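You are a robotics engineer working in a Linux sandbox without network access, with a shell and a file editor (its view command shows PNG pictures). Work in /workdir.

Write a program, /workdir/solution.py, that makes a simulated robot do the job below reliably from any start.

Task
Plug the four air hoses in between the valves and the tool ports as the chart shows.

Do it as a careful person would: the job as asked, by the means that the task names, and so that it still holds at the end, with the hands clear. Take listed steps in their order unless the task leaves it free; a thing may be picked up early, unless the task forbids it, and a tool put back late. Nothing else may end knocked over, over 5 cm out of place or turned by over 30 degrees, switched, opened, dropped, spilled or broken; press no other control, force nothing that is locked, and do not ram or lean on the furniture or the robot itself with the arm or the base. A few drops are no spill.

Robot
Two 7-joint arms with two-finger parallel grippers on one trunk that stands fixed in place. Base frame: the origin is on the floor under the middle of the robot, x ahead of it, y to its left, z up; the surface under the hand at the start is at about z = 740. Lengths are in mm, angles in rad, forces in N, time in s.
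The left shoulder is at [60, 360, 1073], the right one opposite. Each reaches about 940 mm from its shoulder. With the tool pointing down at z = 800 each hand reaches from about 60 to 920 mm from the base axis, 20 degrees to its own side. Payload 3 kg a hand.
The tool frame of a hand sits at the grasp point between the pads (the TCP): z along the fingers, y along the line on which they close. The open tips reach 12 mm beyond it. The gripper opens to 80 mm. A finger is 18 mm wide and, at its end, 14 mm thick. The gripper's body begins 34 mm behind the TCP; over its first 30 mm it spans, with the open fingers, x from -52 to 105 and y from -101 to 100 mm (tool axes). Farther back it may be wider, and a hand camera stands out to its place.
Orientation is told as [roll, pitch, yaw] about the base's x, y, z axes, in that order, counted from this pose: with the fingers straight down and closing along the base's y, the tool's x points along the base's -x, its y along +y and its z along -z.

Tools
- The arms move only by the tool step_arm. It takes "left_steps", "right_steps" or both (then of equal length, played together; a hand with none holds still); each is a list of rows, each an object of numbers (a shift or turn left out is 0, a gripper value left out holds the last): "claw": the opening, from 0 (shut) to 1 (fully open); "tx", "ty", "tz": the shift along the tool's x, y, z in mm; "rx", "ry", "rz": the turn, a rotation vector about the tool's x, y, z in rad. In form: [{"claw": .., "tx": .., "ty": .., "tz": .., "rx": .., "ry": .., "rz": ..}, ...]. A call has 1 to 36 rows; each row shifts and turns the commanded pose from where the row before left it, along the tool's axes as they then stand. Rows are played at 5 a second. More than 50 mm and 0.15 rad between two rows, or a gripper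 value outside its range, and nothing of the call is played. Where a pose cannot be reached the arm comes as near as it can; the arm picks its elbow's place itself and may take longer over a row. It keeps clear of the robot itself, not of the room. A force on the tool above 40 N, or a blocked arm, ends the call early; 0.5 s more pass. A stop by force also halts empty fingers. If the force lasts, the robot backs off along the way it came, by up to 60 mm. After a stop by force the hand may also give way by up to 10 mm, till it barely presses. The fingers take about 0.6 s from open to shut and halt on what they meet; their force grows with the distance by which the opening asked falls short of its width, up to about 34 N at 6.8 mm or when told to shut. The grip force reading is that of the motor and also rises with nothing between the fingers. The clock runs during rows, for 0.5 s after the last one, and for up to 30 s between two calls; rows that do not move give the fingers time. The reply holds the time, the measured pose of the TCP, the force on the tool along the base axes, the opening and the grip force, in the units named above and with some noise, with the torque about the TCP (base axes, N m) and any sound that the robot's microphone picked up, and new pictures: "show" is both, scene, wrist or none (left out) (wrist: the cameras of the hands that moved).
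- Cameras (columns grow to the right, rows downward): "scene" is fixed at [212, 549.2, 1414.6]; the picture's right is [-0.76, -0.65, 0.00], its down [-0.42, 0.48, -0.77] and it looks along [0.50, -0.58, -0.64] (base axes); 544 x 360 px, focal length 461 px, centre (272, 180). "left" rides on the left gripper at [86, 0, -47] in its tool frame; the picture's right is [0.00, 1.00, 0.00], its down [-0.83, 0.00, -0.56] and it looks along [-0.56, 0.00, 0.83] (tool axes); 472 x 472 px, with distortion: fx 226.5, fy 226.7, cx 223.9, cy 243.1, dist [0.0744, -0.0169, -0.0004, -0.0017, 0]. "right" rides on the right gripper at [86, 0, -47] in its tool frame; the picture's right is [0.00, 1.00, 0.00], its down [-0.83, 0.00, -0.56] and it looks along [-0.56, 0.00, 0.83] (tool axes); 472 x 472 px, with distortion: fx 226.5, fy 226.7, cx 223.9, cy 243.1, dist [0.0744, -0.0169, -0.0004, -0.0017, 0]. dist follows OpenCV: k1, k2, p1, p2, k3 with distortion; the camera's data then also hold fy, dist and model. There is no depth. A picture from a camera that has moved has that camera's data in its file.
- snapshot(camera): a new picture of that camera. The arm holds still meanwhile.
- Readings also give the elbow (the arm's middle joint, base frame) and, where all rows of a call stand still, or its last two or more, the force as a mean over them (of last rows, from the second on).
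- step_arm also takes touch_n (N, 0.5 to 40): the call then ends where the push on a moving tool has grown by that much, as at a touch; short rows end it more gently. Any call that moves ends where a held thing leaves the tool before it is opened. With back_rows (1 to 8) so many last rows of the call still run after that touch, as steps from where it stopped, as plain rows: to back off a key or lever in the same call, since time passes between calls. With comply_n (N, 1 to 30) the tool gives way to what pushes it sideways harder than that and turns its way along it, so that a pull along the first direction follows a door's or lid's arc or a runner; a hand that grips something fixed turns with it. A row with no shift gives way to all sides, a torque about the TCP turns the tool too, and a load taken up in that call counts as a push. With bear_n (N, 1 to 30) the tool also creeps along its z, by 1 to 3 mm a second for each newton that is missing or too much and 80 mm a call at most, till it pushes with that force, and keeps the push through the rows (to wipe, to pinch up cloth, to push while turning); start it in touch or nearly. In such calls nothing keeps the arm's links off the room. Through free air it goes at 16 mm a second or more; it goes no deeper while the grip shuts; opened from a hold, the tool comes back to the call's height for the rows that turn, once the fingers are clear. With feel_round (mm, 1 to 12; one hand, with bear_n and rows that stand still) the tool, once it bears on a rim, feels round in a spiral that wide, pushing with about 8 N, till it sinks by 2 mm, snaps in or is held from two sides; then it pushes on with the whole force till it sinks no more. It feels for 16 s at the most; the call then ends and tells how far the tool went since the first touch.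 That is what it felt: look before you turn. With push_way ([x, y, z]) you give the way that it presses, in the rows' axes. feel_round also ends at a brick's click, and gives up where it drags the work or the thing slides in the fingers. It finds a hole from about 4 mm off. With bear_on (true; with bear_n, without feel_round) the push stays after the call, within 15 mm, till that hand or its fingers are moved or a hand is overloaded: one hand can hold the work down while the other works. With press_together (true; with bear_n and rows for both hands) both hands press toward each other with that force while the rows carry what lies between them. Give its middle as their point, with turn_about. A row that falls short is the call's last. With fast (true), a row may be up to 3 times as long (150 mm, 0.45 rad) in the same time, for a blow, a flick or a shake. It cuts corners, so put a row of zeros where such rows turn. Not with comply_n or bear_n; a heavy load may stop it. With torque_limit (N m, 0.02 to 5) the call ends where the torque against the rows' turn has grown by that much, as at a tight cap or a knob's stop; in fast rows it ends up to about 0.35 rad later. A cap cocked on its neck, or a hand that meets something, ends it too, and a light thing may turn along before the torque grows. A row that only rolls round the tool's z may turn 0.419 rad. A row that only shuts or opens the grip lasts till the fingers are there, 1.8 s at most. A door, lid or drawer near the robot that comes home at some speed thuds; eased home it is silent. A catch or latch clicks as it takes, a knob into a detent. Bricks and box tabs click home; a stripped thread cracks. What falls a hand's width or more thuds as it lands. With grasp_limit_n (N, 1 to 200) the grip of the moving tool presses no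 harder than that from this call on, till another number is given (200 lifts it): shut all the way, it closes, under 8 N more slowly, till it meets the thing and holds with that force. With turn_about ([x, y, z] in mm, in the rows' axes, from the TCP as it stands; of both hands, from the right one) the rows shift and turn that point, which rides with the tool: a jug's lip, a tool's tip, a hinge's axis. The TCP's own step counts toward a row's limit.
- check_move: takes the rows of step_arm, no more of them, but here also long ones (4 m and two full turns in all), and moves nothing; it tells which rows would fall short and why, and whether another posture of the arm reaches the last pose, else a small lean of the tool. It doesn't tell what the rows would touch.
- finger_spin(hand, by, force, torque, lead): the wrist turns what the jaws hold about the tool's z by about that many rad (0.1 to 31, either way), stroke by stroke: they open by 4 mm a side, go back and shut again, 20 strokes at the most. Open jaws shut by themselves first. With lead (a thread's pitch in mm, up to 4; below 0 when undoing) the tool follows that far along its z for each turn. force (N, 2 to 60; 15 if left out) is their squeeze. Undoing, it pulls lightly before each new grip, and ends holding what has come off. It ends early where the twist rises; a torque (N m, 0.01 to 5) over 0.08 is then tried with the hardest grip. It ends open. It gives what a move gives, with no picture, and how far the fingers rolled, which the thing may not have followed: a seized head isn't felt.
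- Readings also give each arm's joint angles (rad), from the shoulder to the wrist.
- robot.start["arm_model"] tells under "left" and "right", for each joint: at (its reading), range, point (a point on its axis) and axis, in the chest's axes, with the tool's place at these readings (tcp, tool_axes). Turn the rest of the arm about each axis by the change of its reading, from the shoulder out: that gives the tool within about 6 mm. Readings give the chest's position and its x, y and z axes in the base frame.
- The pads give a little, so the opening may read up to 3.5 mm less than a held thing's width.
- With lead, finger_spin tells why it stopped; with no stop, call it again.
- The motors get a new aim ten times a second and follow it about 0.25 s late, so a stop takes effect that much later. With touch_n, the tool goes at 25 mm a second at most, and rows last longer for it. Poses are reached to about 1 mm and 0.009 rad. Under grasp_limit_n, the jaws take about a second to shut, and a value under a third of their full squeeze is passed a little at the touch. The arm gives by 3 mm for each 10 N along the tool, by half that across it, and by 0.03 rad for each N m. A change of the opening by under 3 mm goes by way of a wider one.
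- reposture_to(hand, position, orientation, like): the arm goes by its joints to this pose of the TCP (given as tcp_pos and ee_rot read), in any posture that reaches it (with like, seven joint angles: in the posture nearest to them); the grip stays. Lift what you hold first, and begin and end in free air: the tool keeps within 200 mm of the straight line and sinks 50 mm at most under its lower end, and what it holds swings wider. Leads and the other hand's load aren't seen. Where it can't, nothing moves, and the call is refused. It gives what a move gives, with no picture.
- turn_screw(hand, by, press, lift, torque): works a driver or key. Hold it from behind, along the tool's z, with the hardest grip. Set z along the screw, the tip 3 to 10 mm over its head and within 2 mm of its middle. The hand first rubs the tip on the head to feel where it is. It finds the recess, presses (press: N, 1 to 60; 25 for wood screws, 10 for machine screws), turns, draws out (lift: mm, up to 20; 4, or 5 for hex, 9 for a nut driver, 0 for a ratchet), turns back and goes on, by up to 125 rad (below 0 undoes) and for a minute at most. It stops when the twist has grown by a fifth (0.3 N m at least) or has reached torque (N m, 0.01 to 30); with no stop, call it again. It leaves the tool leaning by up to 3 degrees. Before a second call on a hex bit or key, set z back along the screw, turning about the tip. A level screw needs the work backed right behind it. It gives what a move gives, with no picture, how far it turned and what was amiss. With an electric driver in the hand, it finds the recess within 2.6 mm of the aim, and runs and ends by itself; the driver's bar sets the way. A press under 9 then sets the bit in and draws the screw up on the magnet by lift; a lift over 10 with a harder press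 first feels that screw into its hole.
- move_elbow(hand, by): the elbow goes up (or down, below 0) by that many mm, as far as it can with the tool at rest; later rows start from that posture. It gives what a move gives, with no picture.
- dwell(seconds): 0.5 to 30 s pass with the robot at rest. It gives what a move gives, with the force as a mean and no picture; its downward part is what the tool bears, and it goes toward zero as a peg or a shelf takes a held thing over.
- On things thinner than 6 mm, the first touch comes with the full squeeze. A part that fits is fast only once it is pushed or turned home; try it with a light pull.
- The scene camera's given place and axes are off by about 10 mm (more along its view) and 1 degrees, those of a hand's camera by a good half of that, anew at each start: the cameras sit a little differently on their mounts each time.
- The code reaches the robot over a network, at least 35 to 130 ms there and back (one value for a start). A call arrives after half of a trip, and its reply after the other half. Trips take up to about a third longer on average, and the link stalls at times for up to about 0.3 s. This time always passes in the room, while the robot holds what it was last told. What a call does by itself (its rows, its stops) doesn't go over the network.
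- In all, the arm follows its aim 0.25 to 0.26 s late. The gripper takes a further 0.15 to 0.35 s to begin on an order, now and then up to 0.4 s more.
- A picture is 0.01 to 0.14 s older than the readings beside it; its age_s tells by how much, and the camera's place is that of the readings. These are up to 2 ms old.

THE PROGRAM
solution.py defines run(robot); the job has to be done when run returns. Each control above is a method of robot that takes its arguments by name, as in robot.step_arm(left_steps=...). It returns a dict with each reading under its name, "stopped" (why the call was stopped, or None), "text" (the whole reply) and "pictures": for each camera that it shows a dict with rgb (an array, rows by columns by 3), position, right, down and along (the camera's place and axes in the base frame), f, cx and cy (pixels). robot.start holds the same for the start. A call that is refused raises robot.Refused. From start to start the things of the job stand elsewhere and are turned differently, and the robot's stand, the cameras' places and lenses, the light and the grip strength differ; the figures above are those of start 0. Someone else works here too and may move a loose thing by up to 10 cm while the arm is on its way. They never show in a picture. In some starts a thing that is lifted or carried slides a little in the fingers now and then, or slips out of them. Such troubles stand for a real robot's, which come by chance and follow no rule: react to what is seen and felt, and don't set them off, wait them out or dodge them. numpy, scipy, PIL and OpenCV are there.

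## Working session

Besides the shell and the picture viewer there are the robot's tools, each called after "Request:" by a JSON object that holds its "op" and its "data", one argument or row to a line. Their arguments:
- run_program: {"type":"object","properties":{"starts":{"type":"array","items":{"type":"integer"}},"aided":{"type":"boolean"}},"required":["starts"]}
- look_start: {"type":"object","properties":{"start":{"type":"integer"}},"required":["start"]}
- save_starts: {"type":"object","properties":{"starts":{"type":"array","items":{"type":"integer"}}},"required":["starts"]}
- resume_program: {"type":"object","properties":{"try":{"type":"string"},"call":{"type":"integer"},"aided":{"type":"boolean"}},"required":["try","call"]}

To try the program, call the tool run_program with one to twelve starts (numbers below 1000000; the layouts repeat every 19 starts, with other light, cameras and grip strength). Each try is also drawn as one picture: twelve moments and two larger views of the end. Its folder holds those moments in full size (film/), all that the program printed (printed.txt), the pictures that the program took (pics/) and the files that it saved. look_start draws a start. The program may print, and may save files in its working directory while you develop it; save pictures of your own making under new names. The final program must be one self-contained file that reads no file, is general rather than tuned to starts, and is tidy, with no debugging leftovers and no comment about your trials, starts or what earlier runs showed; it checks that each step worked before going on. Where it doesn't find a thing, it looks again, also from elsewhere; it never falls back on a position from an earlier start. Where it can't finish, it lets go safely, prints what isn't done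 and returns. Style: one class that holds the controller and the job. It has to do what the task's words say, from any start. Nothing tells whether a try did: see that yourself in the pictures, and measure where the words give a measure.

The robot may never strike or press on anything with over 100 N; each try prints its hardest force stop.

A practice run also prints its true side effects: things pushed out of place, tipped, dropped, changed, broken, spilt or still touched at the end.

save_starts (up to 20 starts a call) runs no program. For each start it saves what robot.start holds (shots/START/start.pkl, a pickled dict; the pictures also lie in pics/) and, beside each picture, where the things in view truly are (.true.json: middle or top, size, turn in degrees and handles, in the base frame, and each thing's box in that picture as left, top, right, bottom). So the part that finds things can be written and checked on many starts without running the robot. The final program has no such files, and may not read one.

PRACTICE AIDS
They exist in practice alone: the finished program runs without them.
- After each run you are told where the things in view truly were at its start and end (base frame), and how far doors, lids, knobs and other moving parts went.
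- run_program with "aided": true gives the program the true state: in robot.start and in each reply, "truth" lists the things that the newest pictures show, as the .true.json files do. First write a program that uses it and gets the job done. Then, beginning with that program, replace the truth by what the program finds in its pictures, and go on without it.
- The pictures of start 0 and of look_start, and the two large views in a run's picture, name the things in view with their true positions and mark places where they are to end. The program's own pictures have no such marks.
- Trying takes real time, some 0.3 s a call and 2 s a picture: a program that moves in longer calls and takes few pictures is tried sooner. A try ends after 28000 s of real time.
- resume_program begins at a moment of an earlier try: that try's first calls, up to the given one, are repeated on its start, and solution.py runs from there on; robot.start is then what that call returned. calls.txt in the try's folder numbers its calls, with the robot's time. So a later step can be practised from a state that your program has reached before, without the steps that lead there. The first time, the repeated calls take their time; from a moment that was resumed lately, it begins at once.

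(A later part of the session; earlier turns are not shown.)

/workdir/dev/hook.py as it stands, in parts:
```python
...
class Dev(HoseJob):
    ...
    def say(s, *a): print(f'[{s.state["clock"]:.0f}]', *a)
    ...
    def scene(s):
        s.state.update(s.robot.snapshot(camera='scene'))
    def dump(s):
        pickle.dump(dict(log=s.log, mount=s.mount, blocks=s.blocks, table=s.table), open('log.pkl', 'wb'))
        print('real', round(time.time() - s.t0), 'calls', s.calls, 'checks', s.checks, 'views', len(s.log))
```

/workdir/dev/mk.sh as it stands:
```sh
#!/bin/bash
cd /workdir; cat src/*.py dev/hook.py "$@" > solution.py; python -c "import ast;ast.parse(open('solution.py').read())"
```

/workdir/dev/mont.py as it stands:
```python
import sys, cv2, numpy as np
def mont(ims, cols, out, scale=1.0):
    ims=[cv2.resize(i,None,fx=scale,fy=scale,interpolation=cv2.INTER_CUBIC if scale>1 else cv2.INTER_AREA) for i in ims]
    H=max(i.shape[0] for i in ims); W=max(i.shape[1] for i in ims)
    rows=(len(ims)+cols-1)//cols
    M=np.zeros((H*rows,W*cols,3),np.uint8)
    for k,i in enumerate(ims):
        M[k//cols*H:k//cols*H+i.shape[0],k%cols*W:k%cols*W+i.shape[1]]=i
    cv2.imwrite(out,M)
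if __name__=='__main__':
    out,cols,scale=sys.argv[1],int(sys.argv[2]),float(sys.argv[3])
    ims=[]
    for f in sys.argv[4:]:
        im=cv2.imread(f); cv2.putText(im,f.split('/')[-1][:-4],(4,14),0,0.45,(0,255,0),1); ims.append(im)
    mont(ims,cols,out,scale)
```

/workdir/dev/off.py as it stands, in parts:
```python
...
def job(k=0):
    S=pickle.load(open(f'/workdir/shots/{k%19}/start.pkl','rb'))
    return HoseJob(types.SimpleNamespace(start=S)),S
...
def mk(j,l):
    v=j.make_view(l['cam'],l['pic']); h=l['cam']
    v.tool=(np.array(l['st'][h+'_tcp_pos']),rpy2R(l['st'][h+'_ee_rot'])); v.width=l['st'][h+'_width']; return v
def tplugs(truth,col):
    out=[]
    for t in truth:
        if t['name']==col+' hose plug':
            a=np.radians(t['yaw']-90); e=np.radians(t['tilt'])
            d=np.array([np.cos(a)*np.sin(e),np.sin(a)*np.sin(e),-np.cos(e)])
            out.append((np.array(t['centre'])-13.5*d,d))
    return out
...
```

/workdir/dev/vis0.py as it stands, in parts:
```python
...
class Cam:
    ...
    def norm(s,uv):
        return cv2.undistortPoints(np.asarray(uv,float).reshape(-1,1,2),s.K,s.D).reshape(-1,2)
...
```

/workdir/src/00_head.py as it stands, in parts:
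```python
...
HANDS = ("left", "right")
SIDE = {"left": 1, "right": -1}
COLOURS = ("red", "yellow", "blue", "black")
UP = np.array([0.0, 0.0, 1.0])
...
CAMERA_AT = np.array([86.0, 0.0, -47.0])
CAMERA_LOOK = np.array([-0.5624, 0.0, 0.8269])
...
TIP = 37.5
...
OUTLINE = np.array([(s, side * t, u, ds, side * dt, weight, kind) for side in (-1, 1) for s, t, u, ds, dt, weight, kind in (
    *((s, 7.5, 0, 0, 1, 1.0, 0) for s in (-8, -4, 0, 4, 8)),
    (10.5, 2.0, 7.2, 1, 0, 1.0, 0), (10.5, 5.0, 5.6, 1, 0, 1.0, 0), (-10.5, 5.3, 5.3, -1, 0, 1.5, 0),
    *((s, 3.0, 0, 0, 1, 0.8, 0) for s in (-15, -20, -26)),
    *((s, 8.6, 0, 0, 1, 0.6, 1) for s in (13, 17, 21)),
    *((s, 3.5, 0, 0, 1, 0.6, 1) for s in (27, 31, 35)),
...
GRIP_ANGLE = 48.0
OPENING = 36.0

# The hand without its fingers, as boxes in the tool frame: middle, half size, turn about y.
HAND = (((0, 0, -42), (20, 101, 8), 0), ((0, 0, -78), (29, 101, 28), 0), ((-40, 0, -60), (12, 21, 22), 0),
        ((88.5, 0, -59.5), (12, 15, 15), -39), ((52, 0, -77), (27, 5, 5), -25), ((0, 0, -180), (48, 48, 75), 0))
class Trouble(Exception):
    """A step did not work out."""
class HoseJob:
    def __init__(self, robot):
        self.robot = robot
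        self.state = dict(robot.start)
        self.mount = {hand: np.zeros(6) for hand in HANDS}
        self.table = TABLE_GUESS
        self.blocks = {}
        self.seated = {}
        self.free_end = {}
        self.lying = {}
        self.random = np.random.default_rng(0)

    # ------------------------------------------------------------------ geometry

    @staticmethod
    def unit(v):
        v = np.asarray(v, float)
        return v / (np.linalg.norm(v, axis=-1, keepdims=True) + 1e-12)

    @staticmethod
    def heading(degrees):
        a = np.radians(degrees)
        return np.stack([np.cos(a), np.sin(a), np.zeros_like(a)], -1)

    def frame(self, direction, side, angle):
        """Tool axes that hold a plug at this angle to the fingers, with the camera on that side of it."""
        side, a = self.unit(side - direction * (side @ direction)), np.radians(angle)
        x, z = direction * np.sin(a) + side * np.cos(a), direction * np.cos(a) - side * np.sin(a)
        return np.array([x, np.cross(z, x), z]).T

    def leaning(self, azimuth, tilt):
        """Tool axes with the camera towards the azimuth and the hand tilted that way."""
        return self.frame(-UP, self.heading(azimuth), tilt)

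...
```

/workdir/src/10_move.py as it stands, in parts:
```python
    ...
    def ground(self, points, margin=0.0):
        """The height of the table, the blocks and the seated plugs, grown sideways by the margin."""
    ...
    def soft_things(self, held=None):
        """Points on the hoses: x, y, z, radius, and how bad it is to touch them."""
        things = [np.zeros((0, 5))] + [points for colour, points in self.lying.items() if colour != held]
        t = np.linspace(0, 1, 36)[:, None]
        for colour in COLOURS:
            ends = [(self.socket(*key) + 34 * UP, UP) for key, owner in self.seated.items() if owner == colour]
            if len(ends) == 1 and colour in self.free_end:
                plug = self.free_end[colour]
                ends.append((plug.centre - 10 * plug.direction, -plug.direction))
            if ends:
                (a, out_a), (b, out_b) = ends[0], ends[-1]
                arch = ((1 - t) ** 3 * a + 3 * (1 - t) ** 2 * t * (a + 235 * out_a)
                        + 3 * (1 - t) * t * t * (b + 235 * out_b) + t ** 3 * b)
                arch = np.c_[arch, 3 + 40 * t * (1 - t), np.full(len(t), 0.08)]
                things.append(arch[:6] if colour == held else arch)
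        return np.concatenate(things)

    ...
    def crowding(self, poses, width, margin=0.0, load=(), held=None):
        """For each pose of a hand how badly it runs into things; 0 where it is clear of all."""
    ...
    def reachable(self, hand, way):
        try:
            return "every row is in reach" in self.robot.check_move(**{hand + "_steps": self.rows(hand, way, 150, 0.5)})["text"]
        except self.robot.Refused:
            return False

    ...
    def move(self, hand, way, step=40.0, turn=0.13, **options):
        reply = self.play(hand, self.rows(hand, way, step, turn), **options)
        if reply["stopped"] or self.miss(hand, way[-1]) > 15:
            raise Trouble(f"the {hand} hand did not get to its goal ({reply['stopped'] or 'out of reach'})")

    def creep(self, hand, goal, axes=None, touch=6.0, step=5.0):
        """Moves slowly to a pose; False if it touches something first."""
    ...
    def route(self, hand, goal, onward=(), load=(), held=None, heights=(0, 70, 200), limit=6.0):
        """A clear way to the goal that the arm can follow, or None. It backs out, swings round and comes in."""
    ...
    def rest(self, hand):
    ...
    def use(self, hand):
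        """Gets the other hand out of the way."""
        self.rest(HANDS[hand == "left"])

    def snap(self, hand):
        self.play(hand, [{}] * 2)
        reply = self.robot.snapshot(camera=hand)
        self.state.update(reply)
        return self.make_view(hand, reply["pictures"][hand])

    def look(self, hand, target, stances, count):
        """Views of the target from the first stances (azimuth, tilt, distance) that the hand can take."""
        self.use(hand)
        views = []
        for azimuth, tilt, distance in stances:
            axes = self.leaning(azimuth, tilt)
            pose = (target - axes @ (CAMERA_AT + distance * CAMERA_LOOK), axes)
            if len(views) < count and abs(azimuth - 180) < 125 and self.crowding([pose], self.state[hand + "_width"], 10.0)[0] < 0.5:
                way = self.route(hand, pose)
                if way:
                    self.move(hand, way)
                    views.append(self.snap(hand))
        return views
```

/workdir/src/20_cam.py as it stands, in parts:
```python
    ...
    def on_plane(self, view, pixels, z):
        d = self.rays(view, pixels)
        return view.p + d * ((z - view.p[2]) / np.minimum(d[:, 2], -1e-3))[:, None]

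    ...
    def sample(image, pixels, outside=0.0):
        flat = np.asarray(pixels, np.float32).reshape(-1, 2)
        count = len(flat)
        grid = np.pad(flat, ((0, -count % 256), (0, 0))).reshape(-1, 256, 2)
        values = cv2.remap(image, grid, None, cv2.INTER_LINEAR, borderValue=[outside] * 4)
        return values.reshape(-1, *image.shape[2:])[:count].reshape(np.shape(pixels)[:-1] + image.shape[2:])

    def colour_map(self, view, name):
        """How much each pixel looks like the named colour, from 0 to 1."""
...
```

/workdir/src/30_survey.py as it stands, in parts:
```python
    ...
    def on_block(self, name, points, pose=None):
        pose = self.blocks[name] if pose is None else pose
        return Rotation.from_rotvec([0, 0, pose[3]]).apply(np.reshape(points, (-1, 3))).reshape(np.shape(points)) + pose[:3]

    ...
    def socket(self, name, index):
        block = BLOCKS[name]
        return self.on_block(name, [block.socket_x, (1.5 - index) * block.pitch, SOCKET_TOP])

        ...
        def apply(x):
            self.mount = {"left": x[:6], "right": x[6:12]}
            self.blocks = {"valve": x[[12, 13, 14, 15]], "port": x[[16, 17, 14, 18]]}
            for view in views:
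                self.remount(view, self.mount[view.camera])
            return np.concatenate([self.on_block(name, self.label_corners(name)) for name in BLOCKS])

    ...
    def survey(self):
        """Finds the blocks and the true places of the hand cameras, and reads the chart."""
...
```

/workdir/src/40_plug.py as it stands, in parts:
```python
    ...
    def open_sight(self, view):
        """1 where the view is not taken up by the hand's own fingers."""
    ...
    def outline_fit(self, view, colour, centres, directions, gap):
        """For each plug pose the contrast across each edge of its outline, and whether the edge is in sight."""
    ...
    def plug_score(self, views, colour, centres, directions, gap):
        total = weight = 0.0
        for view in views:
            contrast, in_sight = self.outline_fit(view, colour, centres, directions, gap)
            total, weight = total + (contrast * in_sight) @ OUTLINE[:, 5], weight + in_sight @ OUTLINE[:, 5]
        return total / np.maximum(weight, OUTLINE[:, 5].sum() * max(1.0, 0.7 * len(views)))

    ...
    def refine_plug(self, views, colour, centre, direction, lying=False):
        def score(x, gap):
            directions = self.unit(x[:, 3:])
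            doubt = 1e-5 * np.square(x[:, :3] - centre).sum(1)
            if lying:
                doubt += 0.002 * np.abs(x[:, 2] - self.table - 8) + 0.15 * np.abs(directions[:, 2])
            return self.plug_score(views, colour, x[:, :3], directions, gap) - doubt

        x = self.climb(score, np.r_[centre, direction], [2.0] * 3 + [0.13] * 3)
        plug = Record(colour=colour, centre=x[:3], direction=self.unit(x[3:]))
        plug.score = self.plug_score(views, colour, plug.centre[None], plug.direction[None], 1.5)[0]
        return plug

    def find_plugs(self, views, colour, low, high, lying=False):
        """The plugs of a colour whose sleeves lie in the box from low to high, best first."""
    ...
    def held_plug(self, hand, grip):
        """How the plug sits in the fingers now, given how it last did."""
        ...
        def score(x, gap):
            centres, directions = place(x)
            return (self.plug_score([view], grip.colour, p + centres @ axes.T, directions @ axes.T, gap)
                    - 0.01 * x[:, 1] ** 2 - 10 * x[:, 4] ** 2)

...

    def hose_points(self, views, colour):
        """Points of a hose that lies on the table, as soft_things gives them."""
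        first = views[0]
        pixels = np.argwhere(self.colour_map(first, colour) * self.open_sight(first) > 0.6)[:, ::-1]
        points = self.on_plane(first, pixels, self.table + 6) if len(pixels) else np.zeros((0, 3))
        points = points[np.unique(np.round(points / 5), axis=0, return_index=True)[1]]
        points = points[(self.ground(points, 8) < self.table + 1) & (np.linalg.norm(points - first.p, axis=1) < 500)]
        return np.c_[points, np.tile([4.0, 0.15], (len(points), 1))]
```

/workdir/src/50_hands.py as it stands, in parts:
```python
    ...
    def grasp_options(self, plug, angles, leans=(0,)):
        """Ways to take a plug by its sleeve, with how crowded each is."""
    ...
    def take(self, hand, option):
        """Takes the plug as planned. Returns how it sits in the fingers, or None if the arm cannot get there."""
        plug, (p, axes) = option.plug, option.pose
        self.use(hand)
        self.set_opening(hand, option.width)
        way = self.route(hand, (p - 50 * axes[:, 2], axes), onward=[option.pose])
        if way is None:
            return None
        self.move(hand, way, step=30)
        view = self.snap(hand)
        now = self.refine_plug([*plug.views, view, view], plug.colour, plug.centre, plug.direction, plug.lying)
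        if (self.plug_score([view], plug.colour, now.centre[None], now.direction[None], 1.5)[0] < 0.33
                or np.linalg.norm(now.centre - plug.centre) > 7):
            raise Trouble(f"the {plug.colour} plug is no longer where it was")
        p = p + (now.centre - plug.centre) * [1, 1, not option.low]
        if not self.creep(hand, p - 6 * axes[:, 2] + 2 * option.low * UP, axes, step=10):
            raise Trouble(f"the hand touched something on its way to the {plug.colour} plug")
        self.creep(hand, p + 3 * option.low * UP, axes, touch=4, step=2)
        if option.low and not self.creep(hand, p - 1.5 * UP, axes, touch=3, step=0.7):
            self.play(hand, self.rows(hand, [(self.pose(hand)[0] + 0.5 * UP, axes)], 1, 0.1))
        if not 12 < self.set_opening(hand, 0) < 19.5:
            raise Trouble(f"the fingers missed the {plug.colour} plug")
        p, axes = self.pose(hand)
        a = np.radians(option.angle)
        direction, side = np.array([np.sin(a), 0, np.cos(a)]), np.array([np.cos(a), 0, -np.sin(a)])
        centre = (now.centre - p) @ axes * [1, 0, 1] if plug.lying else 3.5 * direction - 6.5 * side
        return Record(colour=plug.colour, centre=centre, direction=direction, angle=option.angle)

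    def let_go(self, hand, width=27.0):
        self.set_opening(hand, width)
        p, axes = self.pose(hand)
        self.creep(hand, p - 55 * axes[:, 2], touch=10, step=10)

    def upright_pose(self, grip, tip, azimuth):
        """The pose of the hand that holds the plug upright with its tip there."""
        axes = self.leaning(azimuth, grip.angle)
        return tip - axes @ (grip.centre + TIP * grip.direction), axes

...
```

View /workdir/tmp/m.png

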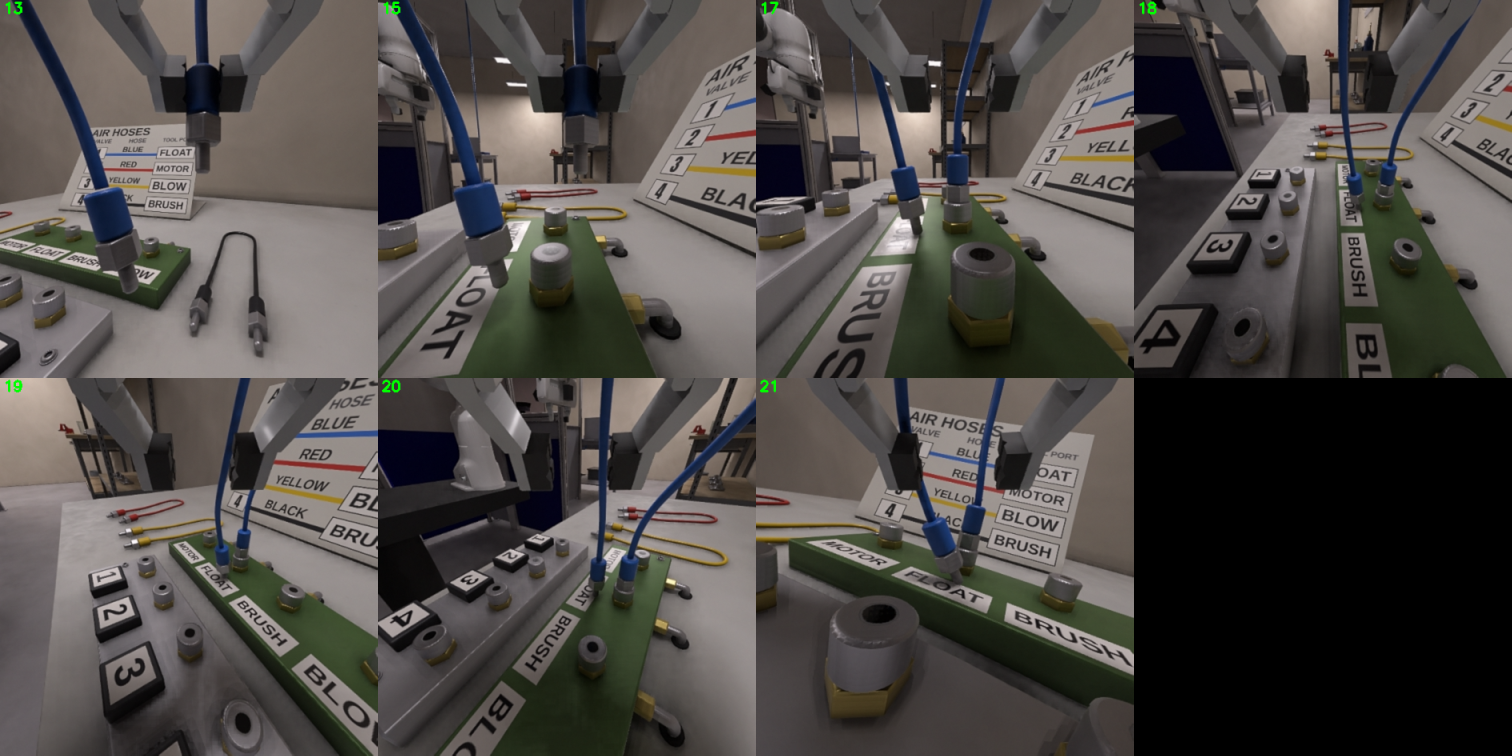

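```bash
cd /workdir; ls runs/014_start0/film; python - <<'E'
import sys,glob,cv2,pickle; sys.path.insert(0,'dev')
from mont import mont
F=sorted(glob.glob('runs/014_start0/film/*'))
ims=[cv2.imread(f)[0:260,170:500] for f in F[6:12]]
mont(ims,3,'tmp/m.png',1.6)
L=pickle.load(open('runs/014_start0/log.pkl','rb'))['log']
for i in range(12,22):
    print(i,L[i]['st']['right_tcp_pos'],[(t['centre'],t.get('corners'),t.get('top_z')) for t in L[i]['st']['truth'] if t['name']=='blue air hose'])
E
```

```text
00_0s.png
01_16s.png
02_26s.png
03_32s.png
04_48s.png
05_62s.png
06_74s.png
07_87s.png
08_101s.png
09_108s.png
10_118s.png
11_132s.png
12 [638.4, -284.9, 755.5] [([722.0, -227.0, 760.0], [[645.0, -282.0, 748.0], [797.0, -237.0, 766.0], [777.0, -184.0, 779.0], [621.0, -230.0, 748.0]], 779.0)]
13 [639.5, -284.4, 935.2] [([619.0, -246.0, 1005.0], [[648.0, -282.0, 942.0], [654.0, -279.0, 984.0], [587.0, -210.0, 1029.0], [586.0, -211.0, 1043.0]], 1086.0)]
14 [779.3, -16.9, 932.2] [([735.0, -23.0, 1002.0], [[689.0, -38.0, 1041.0], [776.0, -16.0, 1029.0], [779.0, -4.0, 974.0], [688.0, -36.0, 1026.0]], 1082.0)]
15 [778.8, -16.1, 867.1] [([735.0, -22.0, 937.0], [[689.0, -36.0, 976.0], [774.0, -18.0, 971.0], [779.0, -4.0, 909.0], [688.0, -34.0, 962.0]], 1017.0)]
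16 [763.9, -16.7, 840.3] [([732.0, -30.0, 920.0], [[690.0, -50.0, 959.0], [767.0, -34.0, 970.0], [765.0, -7.0, 882.0], [690.0, -47.0, 945.0]], 998.0)]
17 [759.5, -59.2, 851.9] [([746.0, -30.0, 908.0], [[711.0, -51.0, 955.0], [787.0, -36.0, 964.0], [769.0, -10.0, 870.0], [716.0, -20.0, 860.0]], 985.0)]
18 [705.0, -91.6, 906.1] [([746.0, -30.0, 908.0], [[711.0, -51.0, 955.0], [787.0, -36.0, 964.0], [769.0, -10.0, 870.0], [716.0, -20.0, 860.0]], 985.0)]
19 [661.7, -80.9, 905.4] [([746.0, -30.0, 908.0], [[711.0, -51.0, 955.0], [787.0, -36.0, 964.0], [769.0, -11.0, 870.0], [716.0, -20.0, 860.0]], 985.0)]
20 [748.4, -80.1, 905.5] [([768.0, -26.0, 907.0], [[743.0, -43.0, 951.0], [818.0, -30.0, 962.0], [816.0, -24.0, 942.0], [736.0, -16.0, 841.0]], 983.0)]
21 [700.3, -13.1, 836.6] [([729.0, 10.0, 905.0], [[764.0, -12.0, 820.0], [767.0, 0.0, 934.0], [684.0, 23.0, 939.0], [684.0, 23.0, 939.0]], 983.0)]
```

View /workdir/tmp/m.png

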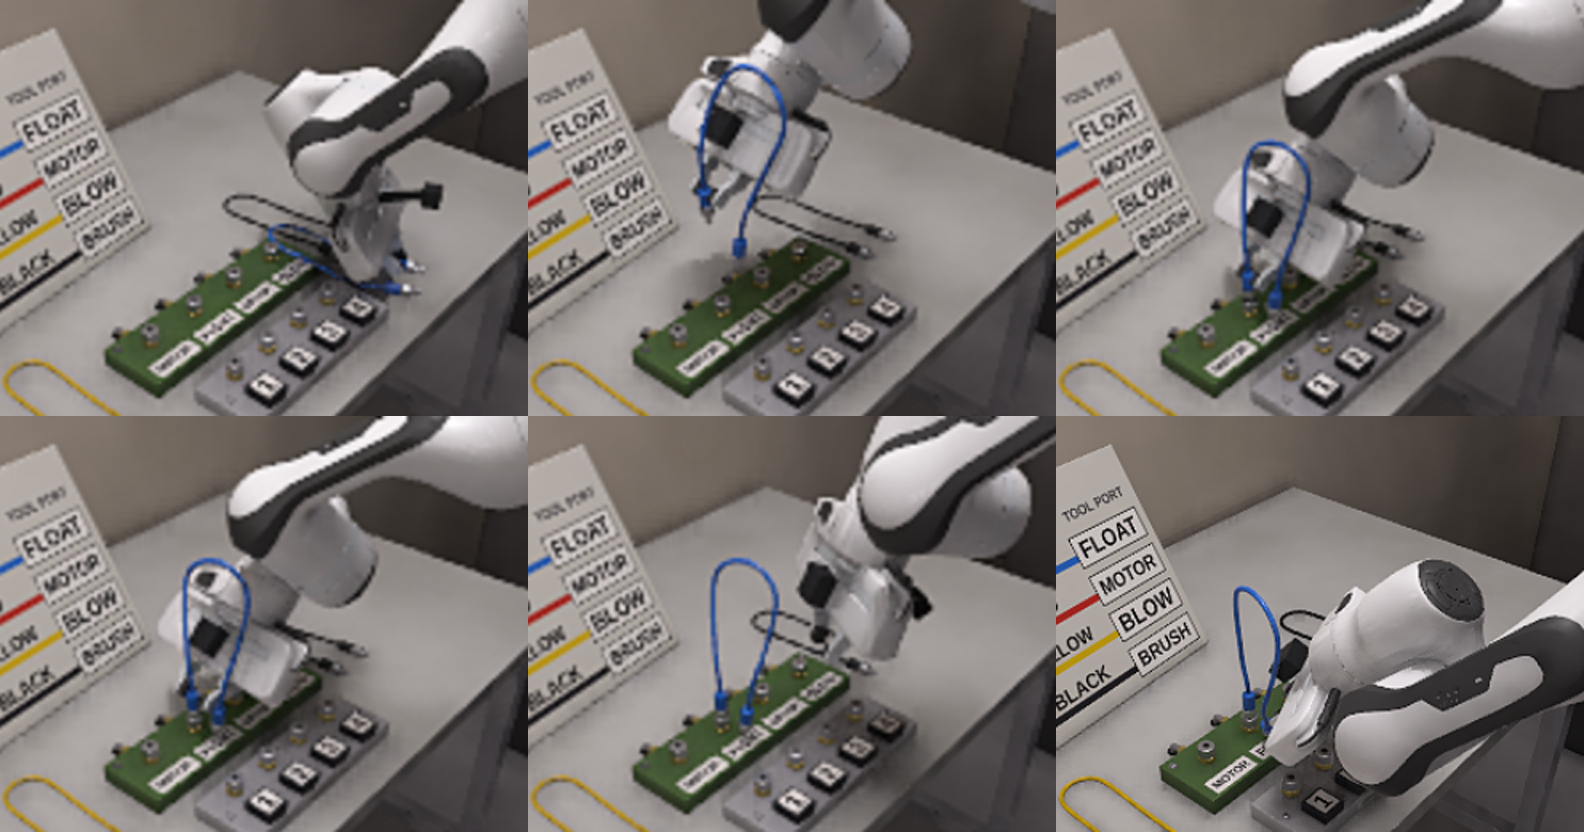

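```bash
cd /workdir; python - <<'E'
s=open('src/10_move.py').read()
a=s.index('    def look(self')
s=s[:a]+'''    def look(self, hand, target, stances, count, dip=0.0):
        """Views of the target from the first stances (azimuth, tilt, distance) that the hand can take.

        With dip the target lies that many degrees off the camera's axis, away from the fingers."""
        self.use(hand)
        views, sight = [], Rotation.from_euler("y", dip, degrees=True).apply(CAMERA_LOOK)
        for azimuth, tilt, distance in stances:
            axes = self.leaning(azimuth, tilt)
            pose = (target - axes @ (CAMERA_AT + distance * sight), axes)
            if len(views) < count and abs(azimuth - 180) < 125 and self.crowding([pose], self.state[hand + "_width"], 12.0)[0] < 0.3:
                way = self.route(hand, pose)
                if way:
                    self.move(hand, way)
                    views.append(self.snap(hand))
        return views

'''
s=s.replace("np.c_[arch, 3 + 40 * t * (1 - t), np.full(len(t), 0.08)]","np.c_[arch, 3 + (60 if len(ends) == 2 and colour not in self.free_end else 100) * t * (1 - t), np.full(len(t), 0.05)]")
s=s.replace("things.append(arch[:6] if colour == held else arch)","things.append(np.c_[arch[:5, :3], [(4.0, 0.1)] * 5] if colour == held else arch)")
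open('src/10_move.py','w').write(s)

s=open('src/40_plug.py').read()
s=s.replace('''        plug = Record(colour=colour, centre=x[:3], direction=self.unit(x[3:]))
        plug.score = self.plug_score(views, colour, plug.centre[None], plug.direction[None], 1.5)[0]
        return plug
''','''        plug = Record(colour=colour, centre=x[:3], direction=self.unit(x[3:]), views=views, lying=lying)
        plug.score = self.certainty(views, plug)
        return plug

    def certainty(self, views, plug):
        """Like plug_score, but low where the sleeve's width or one of its ends does not show."""
        fits = [self.outline_fit(view, plug.colour, plug.centre[None], plug.direction[None], 1.5) for view in views]
        contrast, in_sight = np.concatenate([fit[0] for fit in fits]), np.concatenate([fit[1] for fit in fits])
        s = OUTLINE[:, 0]
        weakest = min((contrast * in_sight)[:, part].sum() / max(in_sight[:, part].sum(), 1.0)
                      for part in (abs(s) < 9, s == 10.5, s < -9))
        overall = self.plug_score(views, plug.colour, plug.centre[None], plug.direction[None], 1.5)[0]
        return 0.6 * overall + 0.4 * min(overall, weakest)
''')
s=s.replace("- 0.01 * x[:, 1] ** 2 - 10","- 0.002 * x[:, 1] ** 2 - 10")
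s=s.replace('''    def hose_points(self''','''    def covers(self, view, upper, lower):
        """At how many pixels the upper hose interrupts the lower one."""
        pixels = np.argwhere(self.colour_map(view, upper) * self.open_sight(view) > 0.7)[:, ::-1].astype(float)
        if len(pixels):
            pixels = pixels[self.ground(self.on_plane(view, pixels, self.table + 6), 10) < self.table + 1]
        if not len(pixels):
            return 0
        offsets = self.heading(np.arange(0.0, 180, 7.5))[:, None, :2] * np.array([-15, -11, -7, 7, 11, 15])[:, None]
        both_sides = self.sample(self.colour_map(view, lower) * self.open_sight(view), pixels[:, None, None] + offsets)
        return int((np.sort(both_sides, 2)[..., 0].max(1) > 0.45).sum())

    def hose_points(self''')
open('src/40_plug.py','w').write(s)
E
cat > tmp/t3.py <<'E'
import sys; sys.path.insert(0,'dev')
from off import *
cal=pickle.load(open('tmp/cal012.pkl','rb')); ims=[]
for k in cal:
    j,S=job(k); L=pickle.load(open(f'runs/012_start{k}/log.pkl','rb')); j.mount,j.blocks,j.table=cal[k]
    for i,cols,sg in ((5,('red','yellow'),1),(11,('blue','black'),-1)):
        V=[mk(j,L[i]),mk(j,L[i+1])]; o=''
        for c in cols:
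            t=time.time(); y=sorted([-45+sg*130,-45+sg*520])
            P=j.find_plugs(V,c,[540,y[0],j.table+8],[900,y[1],j.table+23],True); T=tplugs(L[i]['st']['truth'],c)
            o+=f'{c}: '+' '.join(f'{p.score:.2f}'+('' if min(np.linalg.norm(t[0]-p.centre) for t in T)<5 else 'x') for p in P[:3])+'  '
        print(k,o,cols[0],'over',[j.covers(v,*cols) for v in V],cols[1],'over',[j.covers(v,*cols[::-1]) for v in V])
E
python tmp/t3.py
```

```text
0 red: 0.76 0.76  yellow: 0.73 0.71   red over [0, 0] yellow over [0, 0]
0 blue: 0.70 0.70 0.30x  black: 0.62 0.31x 0.18x   blue over [0, 0] black over [0, 0]
2 red: 0.71 0.71 0.18x  yellow: 0.59 0.56   red over [0, 0] yellow over [0, 0]
2 blue: 0.63 0.62 0.22x  black: 0.61 0.56   blue over [0, 0] black over [0, 0]
3 red: 0.60 0.44 0.27x  yellow: 0.63 0.62 0.23x   red over [3, 1] yellow over [35, 27]
3 blue: 0.62x 0.61x 0.35x  black: 0.57 0.55   blue over [1, 11] black over [4, 15]
4 red: 0.75 0.74  yellow: 0.64 0.58 0.23x   red over [0, 1] yellow over [2, 2]
4 blue: 0.73 0.73 0.29x  black: 0.64 0.26x 0.25x   blue over [0, 0] black over [0, 0]
9 red: 0.74 0.73 0.21x  yellow: 0.74 0.72 0.29x   red over [0, 0] yellow over [0, 0]
9 blue: 0.70 0.69 0.20x  black: 0.58 0.56 0.20x   blue over [0, 0] black over [0, 0]
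11 red: 0.70 0.69 0.20x  yellow: 0.64 0.63 0.20x   red over [0, 0] yellow over [9, 9]
11 blue: 0.65 0.59  black: 0.62 0.56 0.28x   blue over [0, 0] black over [14, 12]
12 red: 0.77 0.72 0.20x  yellow: 0.74 0.72 0.28x   red over [0, 0] yellow over [0, 0]
12 blue: 0.69 0.68 0.29x  black: 0.68 0.63   blue over [18, 17] black over [1, 0]
13 red: 0.58 0.56 0.16x  yellow: 0.55 0.54   red over [9, 13] yellow over [0, 0]
13 blue: 0.71 0.71 0.26x  black: 0.63 0.57   blue over [9, 6] black over [3, 3]
17 red: 0.77 0.77 0.19x  yellow: 0.68 0.67   red over [0, 0] yellow over [0, 0]
17 blue: 0.68 0.65 0.26x  black: 0.55 0.52 0.28x   blue over [12, 8] black over [0, 0]
18 red: 0.80 0.80 0.23x  yellow: 0.76 0.73 0.18x   red over [0, 0] yellow over [0, 0]
18 blue: 0.63 0.63 0.25x  black: 0.50 0.46 0.18x   blue over [2, 0] black over [0, 0]
```

```bash
cd /workdir; python - <<'E'
s=open('src/00_head.py').read()
s=s.replace("OPENING = 36.0\n",'''OPENING = 36.0
# Where a tilted hand may lean over the blocks, 180 being towards the robot.
LEANS = {"left": np.arange(70.0, 201, 10), "right": np.arange(160.0, 291, 10)}
''')
s=s.replace("        self.random =","        self.side = {}\n        self.chart = None\n        self.random =")
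s=s.replace('''    def frame(self''','''    @staticmethod
    def bearing(v):
        return np.degrees(np.arctan2(v[..., 1], v[..., 0])) % 360

    @staticmethod
    def wrap(degrees):
        return (degrees + 180) % 360 - 180

    def frame(self''')
open('src/00_head.py','w').write(s)
s=open('src/50_hands.py').read()
a=s.index("        p, axes = self.pose(hand)\n        a = np.radians(option.angle)"); b=s.index("    def let_go")
s=s[:a]+'''        return self.usual_grip(plug.colour, option.angle, 7.3 if option.low else 6.5)

    @staticmethod
    def usual_grip(colour, angle=GRIP_ANGLE, beyond=6.5):
        a = np.radians(angle)
        direction, side = np.array([np.sin(a), 0, np.cos(a)]), np.array([np.cos(a), 0, -np.sin(a)])
        return Record(colour=colour, centre=3.5 * direction - beyond * side, direction=direction, angle=angle)

'''+s[b:]
s=s.replace("(self.plug_score([view], plug.colour, now.centre[None], now.direction[None], 1.5)[0] < 0.33\n                or np.linalg.norm(now.centre - plug.centre) > 7)","self.certainty([view], now) < 0.28 or np.linalg.norm(now.centre - plug.centre) > 7")
open('src/50_hands.py','w').write(s)
E
cat > src/60_plan.py <<'E'
    # ------------------------------------------------------------------ planning

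    def ends(self, colour):
        """The sockets of a hose, a filled one first."""
        return sorted(self.chart[colour].items(), key=lambda key: key not in self.seated)

    def standing_cost(self, colour, tips, azimuths, tilt=GRIP_ANGLE, margin=2.0):
        """For each place of an upright plug's tip and each azimuth, how crowded a hand that holds it is."""
        stances = [self.upright_pose(self.usual_grip(colour, tilt), np.zeros(3), azimuth) for azimuth in azimuths]
        return np.array([self.crowding([(tip + p - back * axes[:, 2], axes) for p, axes in stances for back in (0, 40)],
                                       27.0, margin, held=colour).reshape(-1, 2).max(1) for tip in tips])

    def socket_cost(self, colour, key, hand):
        return self.standing_cost(colour, [self.socket(*key) - 14 * UP], LEANS[hand])[0]

    def swing(self, colour, first, second, bearing):
        """How far a hose that leaves its first socket on this bearing turns on its way to the second."""
        mouth, mine = self.socket(*first), self.chart[colour]
        stops = [self.socket(*second)]
        for other in set(self.seated.values()) - {colour}:
            if (self.chart[other]["valve"] - mine["valve"]) * (self.chart[other]["port"] - mine["port"]) < 0:
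                stops.insert(0, self.socket("valve", self.chart[other]["valve"]) + 60 * self.heading(180.0))
        total = 0.0
        for stop in stops:
            total, bearing = total + self.wrap(self.bearing(stop - mouth) - bearing), self.bearing(stop - mouth)
        return total

    def finish_cost(self, colour, first, second, hand, bearing, azimuth):
        """The cost of taking a free end on that bearing from that azimuth; the last axis is for the lean at its socket."""
        bearing, azimuth = np.asarray(bearing)[..., None], np.asarray(azimuth)[..., None]
        twist = self.swing(colour, first, second, bearing) - (LEANS[hand] - azimuth)
        return (self.socket_cost(colour, second, hand) + TWIST * (twist / 90) ** 2 + 0.003 * abs(LEANS[hand] - azimuth)
                + np.cos(np.radians(azimuth - bearing)) ** 2)

    def level_spots(self, mouth):
        """Places round a socket where a plug can stand on its tip."""
        spots = mouth + np.stack(np.meshgrid(np.arange(-105, 106, 7.0), np.arange(-105, 106, 7.0), 0), -1).reshape(-1, 3)
        spots[:, 2] = self.ground(spots)
        rings = self.ground(spots[:, None] + 6 * self.heading(np.arange(0.0, 360, 45)))
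        return spots[(abs(rings - spots[:, 2:]).max(1) < 1) & (self.ground(spots, 12) < spots[:, 2] + 1)
                     & (spots[:, 2] < mouth[2] - 5) & (np.linalg.norm((spots - mouth)[:, :2], axis=1) > 42)
                     & (spots[:, 0] > self.blocks["valve"][0] - 25)]

    def plans(self, colour, hand, hang):
        """Which socket to fill first, from where, and where to stand the other end; best first.

        hang is where the other end hangs: beside the held one and towards the camera."""
        plans = []
        for first, second in itertools.permutations(self.ends(colour)):
            mouth, entry = self.socket(*first), self.socket_cost(colour, first, hand)
            leans, entry = LEANS[hand][entry < entry.min() + 3], entry[entry < entry.min() + 3]
            spots = self.level_spots(mouth)
            natural = mouth + hang[0] * self.heading(leans + 90) + hang[1] * self.heading(leans)
            pull = np.linalg.norm((spots[:, None] - natural)[..., :2], axis=2)
            near = np.argsort((pull + 10 * entry).min(1))[:45]
            spots, pull = spots[near], pull[near]
            under_hand = np.clip(((spots - mouth)[:, None] * self.heading(leans)).sum(2) - 8, 0, None)
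            start = entry + (pull / 22) ** 2 + 0.05 * under_hand + TWIST * (self.swing(
                colour, first, second, leans + 90 * np.sign(hang[0])) / 90) ** 2
            self.seated[first] = colour
            for helper in HANDS:
                regrasp = np.minimum(self.standing_cost(colour, spots, LEANS[helper], margin=3.0),
                                     1.5 + self.standing_cost(colour, spots, LEANS[helper], 32.0, 3.0))
                regrasp += self.finish_cost(colour, first, second, helper, self.bearing(spots - mouth)[:, None], LEANS[helper]).min(2)
                total = start + regrasp.min(1)[:, None] + 0.3 * (helper != hand)
                plans += [Record(cost=total[spot, i], key=first, azimuth=leans[i], spot=spots[spot], helper=helper,
                                 regrasp=LEANS[helper][regrasp[spot].argmin()]) for i, spot in enumerate(total.argmin(0))]
            del self.seated[first]
        return sorted(plans, key=lambda plan: plan.cost)

E
cat > src/70_job.py <<'E'
    # ------------------------------------------------------------------ the job

    def scan(self, hand):
        """Looks over the table on this hand's side. Returns the views and the loose plugs by colour."""
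        middle = self.on_block("port", [0, SIDE[hand] * 320, 5])
        views = self.look(hand, middle, [(180 - SIDE[hand] * turn, tilt, distance) for turn, tilt, distance in (
            (0, -15, 310), (-35, -5, 310), (35, -10, 330), (0, 0, 380), (-60, 0, 350))], 2)
        if not views:
            raise Trouble(f"the {hand} hand cannot look over its side of the table")
        found = {}
        for colour in set(COLOURS) - set(self.seated.values()):
            plugs = [plug for plug in self.find_plugs(views, colour, middle - [200, 200, -3], middle + [230, 240, 18], True)
                     if plug.score > 0.4][:2]
            if plugs:
                found[colour], self.side[colour] = plugs, hand
                self.lying[colour] = np.concatenate([self.hose_points(views, colour)] + [
                    [[*(plug.centre + s * plug.direction), radius, 1.0] for s, radius in ((-6, 8), (5, 8), (17, 9.5), (32, 5))]
                    for plug in plugs])
            elif self.side.get(colour) == hand:
                del self.side[colour]
                self.lying.pop(colour, None)
        return views, found

    def drag(self, hand, plug, goal, bearing, lift):
        """Takes a lying plug from above and lays it down at the goal."""
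        for option in sorted(self.grasp_options(plug, (90, 75, 105)), key=lambda option: option.cost + abs(option.angle - 90) / 40)[:4]:
            if option.cost < 8 and self.take(hand, option):
                break
        else:
            raise Trouble(f"the {plug.colour} plug cannot be taken where it lies")
        p, axes = self.pose(hand)
        axes_there = self.frame(self.heading(bearing), UP, option.angle)
        there = np.r_[goal[:2], self.table + 13.5] - 3.5 * self.heading(bearing)
        self.move(hand, [(p + lift * UP, axes), (there + lift * UP - 0.6 * (lift - 25) * self.heading(bearing), axes_there),
                         (there + 28 * UP, axes_there)], step=15)
        self.creep(hand, there, touch=3, step=3)
        self.let_go(hand, 30.0)

    def lanes(self, hand):
        """Places and bearings on the open table for a plug to lie."""
        return [(self.on_block("valve", [x, SIDE[hand] * y, 8]), bearing)
                for x in (10, 35) for y in range(190, 471, 20) for bearing in (160.0, 180.0, 200.0)]

    def make_room(self, hand, plug, twin):
        """Drags a plug, or first its twin, to where the tilted hand can take it."""
        others = {colour: points for colour, points in self.lying.items() if colour != plug.colour}
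        self.lying, rated = others, []
        for place, bearing in self.lanes(hand):
            axes = self.frame(self.heading(bearing), UP, GRIP_ANGLE)
            pose = (place + 8 * UP, axes)
            crowded = self.crowding([(pose[0] + 8 * UP, axes)], OPENING, 7.0)[0] + self.crowding([pose], 50.0)[0]
            rated.append((crowded + 0.01 * abs(place[1] - plug.centre[1]) + 0.01 * abs(self.wrap(bearing - self.bearing(plug.direction)))
                          + 0.005 * (place[0] - self.blocks["valve"][0]), place, bearing))
        _, place, bearing = min(rated, key=lambda item: item[0])
        if twin is not None:
            aside = self.heading(bearing + 90) * np.sign((twin.centre - plug.centre) @ self.heading(self.bearing(plug.direction) + 90))
            if (twin.centre - place) @ aside < 42:
                plug, place = twin, place + 72 * aside
        self.drag(hand, plug, place, bearing, 25.0)

    def pick_up(self, colour):
        """Takes one plug of a loose hose with the hand tilted. Returns the hand and its grip."""
        for attempt in range(7):
            hand = self.side.get(colour, HANDS[attempt % 2])
            views, found = self.scan(hand)
            if colour not in found:
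                continue
            upper = [other for other in found if other != colour and attempt < 2 and sum(
                self.covers(view, other, colour) - 2 * self.covers(view, colour, other) for view in views) > 6]
            if upper:
                away = np.sign(self.lying[upper[0]][:, 1].mean() - self.lying[colour][:, 1].mean() + 40 * SIDE[hand])
                plug = max(found[upper[0]], key=lambda plug: away * plug.centre[1])
                place = max((place for place, _ in self.lanes(hand)), key=lambda place: away * place[1] + place[0] / 10)
                self.drag(hand, plug, place, 180.0, 110.0)
                continue
            choices = []
            for plug in found[colour]:
                twin = next((other for other in found[colour] if other is not plug), None)
                hose = self.lying[colour][:, :3] - plug.centre
                side = np.sign(np.median(hose[np.linalg.norm(hose, axis=1) < 220] @ np.cross(UP, plug.direction)))
                option = min(self.grasp_options(plug, (GRIP_ANGLE,)), key=lambda option: option.cost, default=None)
                direct = (option is not None and option.cost < 2.5 and self.reachable(
                    hand, [(option.pose[0] - 50 * option.pose[1][:, 2], option.pose[1]), option.pose]))
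                cost = self.plans(colour, hand, (55 * (side or 1), 5))[0].cost + (0.4 * option.cost if direct else 1.5)
                choices.append((cost, plug, twin, option if direct else None))
            _, plug, twin, option = min(choices, key=lambda choice: choice[0])
            grip = option and self.take(hand, option)
            if grip:
                return hand, grip
            self.make_room(hand, plug, twin)
        raise Trouble(f"the {colour} hose could not be picked up")

    def dangling_tip(self, hand, grip):
        """Where the tip of the other end hangs, from the held tip: beside it, towards the camera and up."""
        view, (p, axes) = self.snap(hand), self.pose(hand)
        tip, azimuth = p + axes @ (grip.centre + TIP * grip.direction), self.azimuth(axes)
        for plug in self.find_plugs([view], grip.colour, tip - [115, 115, 70], tip + [115, 115, 15]):
            offset = plug.centre + TIP * plug.direction - tip
            hang = np.array([offset @ self.heading(azimuth + 90), offset @ self.heading(azimuth), offset[2]])
            if plug.score > 0.35 and plug.direction[2] < -0.7 and abs(hang[1]) < 60:
                return hang
        return None

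    def load(self, grip, hang=None):
        """The held plug with its hose, and the end that hangs from it, as boxes in the tool frame."""
        boxes = [(grip.centre - 45 * grip.direction, (8, 8, 82), grip.angle)]
        if hang is not None:
            side = np.cross([0, 1, 0], grip.direction)
            middle = grip.centre + (TIP - hang[2] - 90) * grip.direction + hang[1] * side - [0, hang[0], 0]
            boxes.append((middle, (12, 12, 90), grip.angle))
        return boxes

    def first_end(self, colour):
        hand, grip = self.pick_up(colour)
        self.lying.pop(colour, None)
        self.held_plug(hand, grip)
        p, axes = self.pose(hand)
        raised = self.leaning(self.azimuth(axes), grip.angle)
        self.move(hand, [(p + 30 * UP, axes), (p + 110 * UP, raised), (p + 180 * UP, raised)], step=15, turn=0.1)
        self.held_plug(hand, grip)
        hang = self.dangling_tip(hand, grip)
        if hang is None:
            raise Trouble(f"the other end of the {colour} hose is not in sight")

        def over_spot(height):
            beside = hang[0] * self.heading(plan.azimuth + 90) + hang[1] * self.heading(plan.azimuth)
            return np.r_[(plan.spot - beside)[:2], max(height - hang[2], mouth[2] + 9)]

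        for plan in self.plans(colour, hand, hang)[:8]:
            mouth = self.socket(*plan.key)
            way = self.route(hand, self.upright_pose(grip, over_spot(mouth[2] + 45), plan.azimuth), load=self.load(grip, hang),
                             onward=[self.upright_pose(grip, mouth - 14 * UP, plan.azimuth)], heights=(0, 30), held=colour)
            if way:
                break
        else:
            raise Trouble(f"no way was found for the {colour} hose")
        self.move(hand, way, step=20, turn=0.1)
        now = self.dangling_tip(hand, grip)
        hang = hang if now is None else now
        down = over_spot(plan.spot[2] - 25)
        self.move(hand, [self.upright_pose(grip, tip, plan.azimuth) for tip in (
            over_spot(mouth[2] + 15), down, np.r_[mouth[:2], max(down[2] - 10, mouth[2] + 10)])], step=7, touch_n=8)
        self.plug_in(hand, grip, plan.key, plan.azimuth)
        self.free_end[colour] = Record(centre=plan.spot + TIP * UP, direction=-UP, hand=plan.helper, azimuth=plan.regrasp)
        self.let_go(hand)

    def find_free_end(self, colour):
        last = self.free_end[colour]
        target = np.r_[last.centre[:2], self.table + 55]
        views = self.look(last.hand, target, [(last.azimuth + turn, 42, 225) for turn in (0, -28, 28, -50, 50, -75, 75)], 3, dip=16)
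        for plug in self.find_plugs(views, colour, target - [90, 90, 47], target + [90, 90, 45]):
            if plug.score > 0.38 and all(np.linalg.norm((plug.centre - self.socket(*key))[:2]) > 12 for key in self.seated):
                plug.hand, plug.azimuth = last.hand, last.azimuth
                self.free_end[colour] = plug
                return plug
        raise Trouble(f"the free end of the {colour} hose was not found")

    def second_end(self, colour):
        first, second = self.ends(colour)
        plug, mouth = self.find_free_end(colour), self.socket(*second)
        bearing, choices = self.bearing(plug.centre - self.socket(*first)), []
        options = self.grasp_options(plug, (GRIP_ANGLE,), (0, 8, 16))
        azimuths = np.array([self.azimuth(option.pose[1]) for option in options])
        for hand in HANDS:
            beyond = np.maximum(np.maximum(LEANS[hand][0] - azimuths, azimuths - LEANS[hand][-1]), 0)
            finish = self.finish_cost(colour, first, second, hand, bearing, azimuths)
            choices += [(option.cost + cost.min() + 0.08 * outside + 0.3 * (hand != plug.hand), hand, option, cost)
                        for option, cost, outside in zip(options, finish, beyond)]
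        for _, hand, option, finish in sorted(choices, key=lambda choice: choice[0])[:10]:
            grip = option.cost < 10 and self.take(hand, option)
            if grip:
                break
        else:
            raise Trouble(f"the free end of the {colour} hose cannot be taken")
        self.held_plug(hand, grip)
        p, axes = self.pose(hand)
        tip = p + axes @ (grip.centre + TIP * grip.direction)
        self.move(hand, [(p + 15 * UP, axes), self.upright_pose(grip, np.r_[tip[:2], mouth[2] + 25], self.azimuth(axes))], step=8, touch_n=8)
        self.held_plug(hand, grip)
        for azimuth in LEANS[hand][np.argsort(finish)[:4]]:
            way = self.route(hand, self.upright_pose(grip, mouth + 25 * UP, azimuth), load=self.load(grip), heights=(0, 30),
                             onward=[self.upright_pose(grip, mouth - 14 * UP, azimuth)], held=colour, limit=12.0)
            if way:
                break
        else:
            raise Trouble(f"no way was found for the free end of the {colour} hose")
        self.move(hand, way, step=12, turn=0.08)
        self.plug_in(hand, grip, second, azimuth)
        del self.free_end[colour]
        self.let_go(hand)

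    def order(self):
        """Inner ports first, the furthest from the hose first: the hand needs the row beside a port free."""
        def rank(colour):
            port = self.chart[colour]["port"]
            return port in (0, 3), port if self.side.get(colour) == "right" else 3 - port
        return sorted(COLOURS, key=rank)

    def run(self):
        self.survey()
        for hand in HANDS[::-1]:
            self.scan(hand)
        for colour in self.order():
            self.first_end(colour)
            self.second_end(colour)
        for hand in HANDS:
            self.rest(hand)
E
sed -i 's/^OPENING = 36.0/OPENING = 36.0\nTWIST = 0.4/' src/00_head.py
cat > dev/x2.py <<'E'
    def scan(s, hand):
        V, F = super().scan(hand)
        s.say('scan', hand, f'#{V[0].index}', {c: [(p.centre[:2].round().tolist(), round(s.bearing(p.direction)), round(float(p.score), 2)) for p in P] for c, P in F.items()})
        return V, F
    def drag(s, hand, plug, goal, bearing, lift):
        s.say('drag', plug.colour, plug.centre, '->', goal, bearing, lift); super().drag(hand, plug, goal, bearing, lift)
    def take(s, hand, o):
        s.say('take', hand, o.plug.colour, o.pose[0], 'az', round(s.azimuth(o.pose[1])), 'tilt', round(np.degrees(np.arccos(-o.pose[1][2, 2]))), 'w', o.width, 'cost', round(o.cost, 1))
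        return super().take(hand, o)
    def plans(s, colour, hand, hang):
        t = time.time(); P = super().plans(colour, hand, hang); p = P[0]
        s.say('  plan', colour, np.array(hang), round(p.cost, 1), p.key, p.azimuth, p.spot, p.helper, p.regrasp, f'{time.time()-t:.0f}s')
        return P
    def dangling_tip(s, hand, grip):
        h = super().dangling_tip(hand, grip); s.say('   hang', f'#{len(s.log)-1}', h, s.tplugs(grip.colour)); return h
    def find_free_end(s, colour):
        p = super().find_free_end(colour); s.say('free', f'#{[v.index for v in p.views]}', p.centre + 13.5 * p.direction, p.direction.round(2).tolist(), round(p.score, 2), s.tplugs(colour)); return p
    def plug_in(s, hand, grip, key, az):
        s.say('plug_in', hand, grip.colour, key, az); s.scene(); super().plug_in(hand, grip, key, az); s.say('SEATED', grip.colour, key)


def run(robot):
    s = Dev(robot)
    try:
        s.run(); s.say('DONE')
    except Exception:
        print(traceback.format_exc()[-700:])
    s.scene(); s.dump()
E
dev/mk.sh dev/x2.py
cat > tmp/t6.py <<'E'
import sys; sys.path.insert(0,'dev')
from off import *
cal=pickle.load(open('tmp/cal012.pkl','rb'))
j,S=job(0); j.mount,j.blocks,j.table=cal[0]
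j.chart={'red': {'valve': 1, 'port': 0}, 'yellow': {'valve': 2, 'port': 3}, 'blue': {'valve': 0, 'port': 1}, 'black': {'valve': 3, 'port': 2}}
for c,h in (('blue','right'),('black','right'),('yellow','left'),('red','left')):
    for lat in (40,70,-40,-70):
        t=time.time(); P=j.plans(c,h,(lat,5)); p=P[0]
        print(c,lat,round(p.cost,1),p.key,p.azimuth,p.spot.round(),p.helper,p.regrasp,f'{time.time()-t:.1f}s')
    for k in j.chart[c].items(): j.seated[k]=c
E
python tmp/t6.py
```

```text
blue 40 0.5 ('valve', 0) 170.0 [639.  -1. 764.] right 170.0 2.5s
blue 70 0.5 ('valve', 0) 290.0 [723.  62. 764.] left 100.0 2.7s
blue -40 0.9 ('port', 1) 240.0 [723.   9. 764.] left 110.0 2.4s
blue -70 0.7 ('port', 1) 230.0 [716.  30. 764.] left 80.0 3.2s
black 40 1.5 ('port', 2) 220.0 [ 793. -123.  764.] right 270.0 4.3s
black 70 0.0 ('valve', 3) 280.0 [ 722. -133.  764.] right 280.0 2.7s
black -40 0.6 ('port', 2) 290.0 [ 723. -109.  764.] right 250.0 2.7s
black -70 1.1 ('port', 2) 290.0 [ 716. -109.  764.] right 250.0 2.8s
yellow 40 3.1 ('valve', 2) 170.0 [ 617. -129.  778.] right 160.0 3.6s
yellow 70 1.6 ('valve', 2) 170.0 [ 638. -164.  764.] right 210.0 2.9s
yellow -40 3.8 ('valve', 2) 190.0 [638. -38. 764.] right 190.0 2.8s
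yellow -70 3.9 ('valve', 2) 200.0 [617. -10. 778.] right 190.0 3.3s
red 40 0.5 ('port', 0) 80.0 [723.  79. 764.] left 80.0 3.3s
red 70 1.1 ('port', 0) 110.0 [716.  51. 764.] left 110.0 3.8s
red -40 2.8 ('valve', 1) 190.0 [618.  30. 778.] left 200.0 3.8s
red -70 1.3 ('valve', 1) 190.0 [639.  65. 764.] left 150.0 3.7s
```

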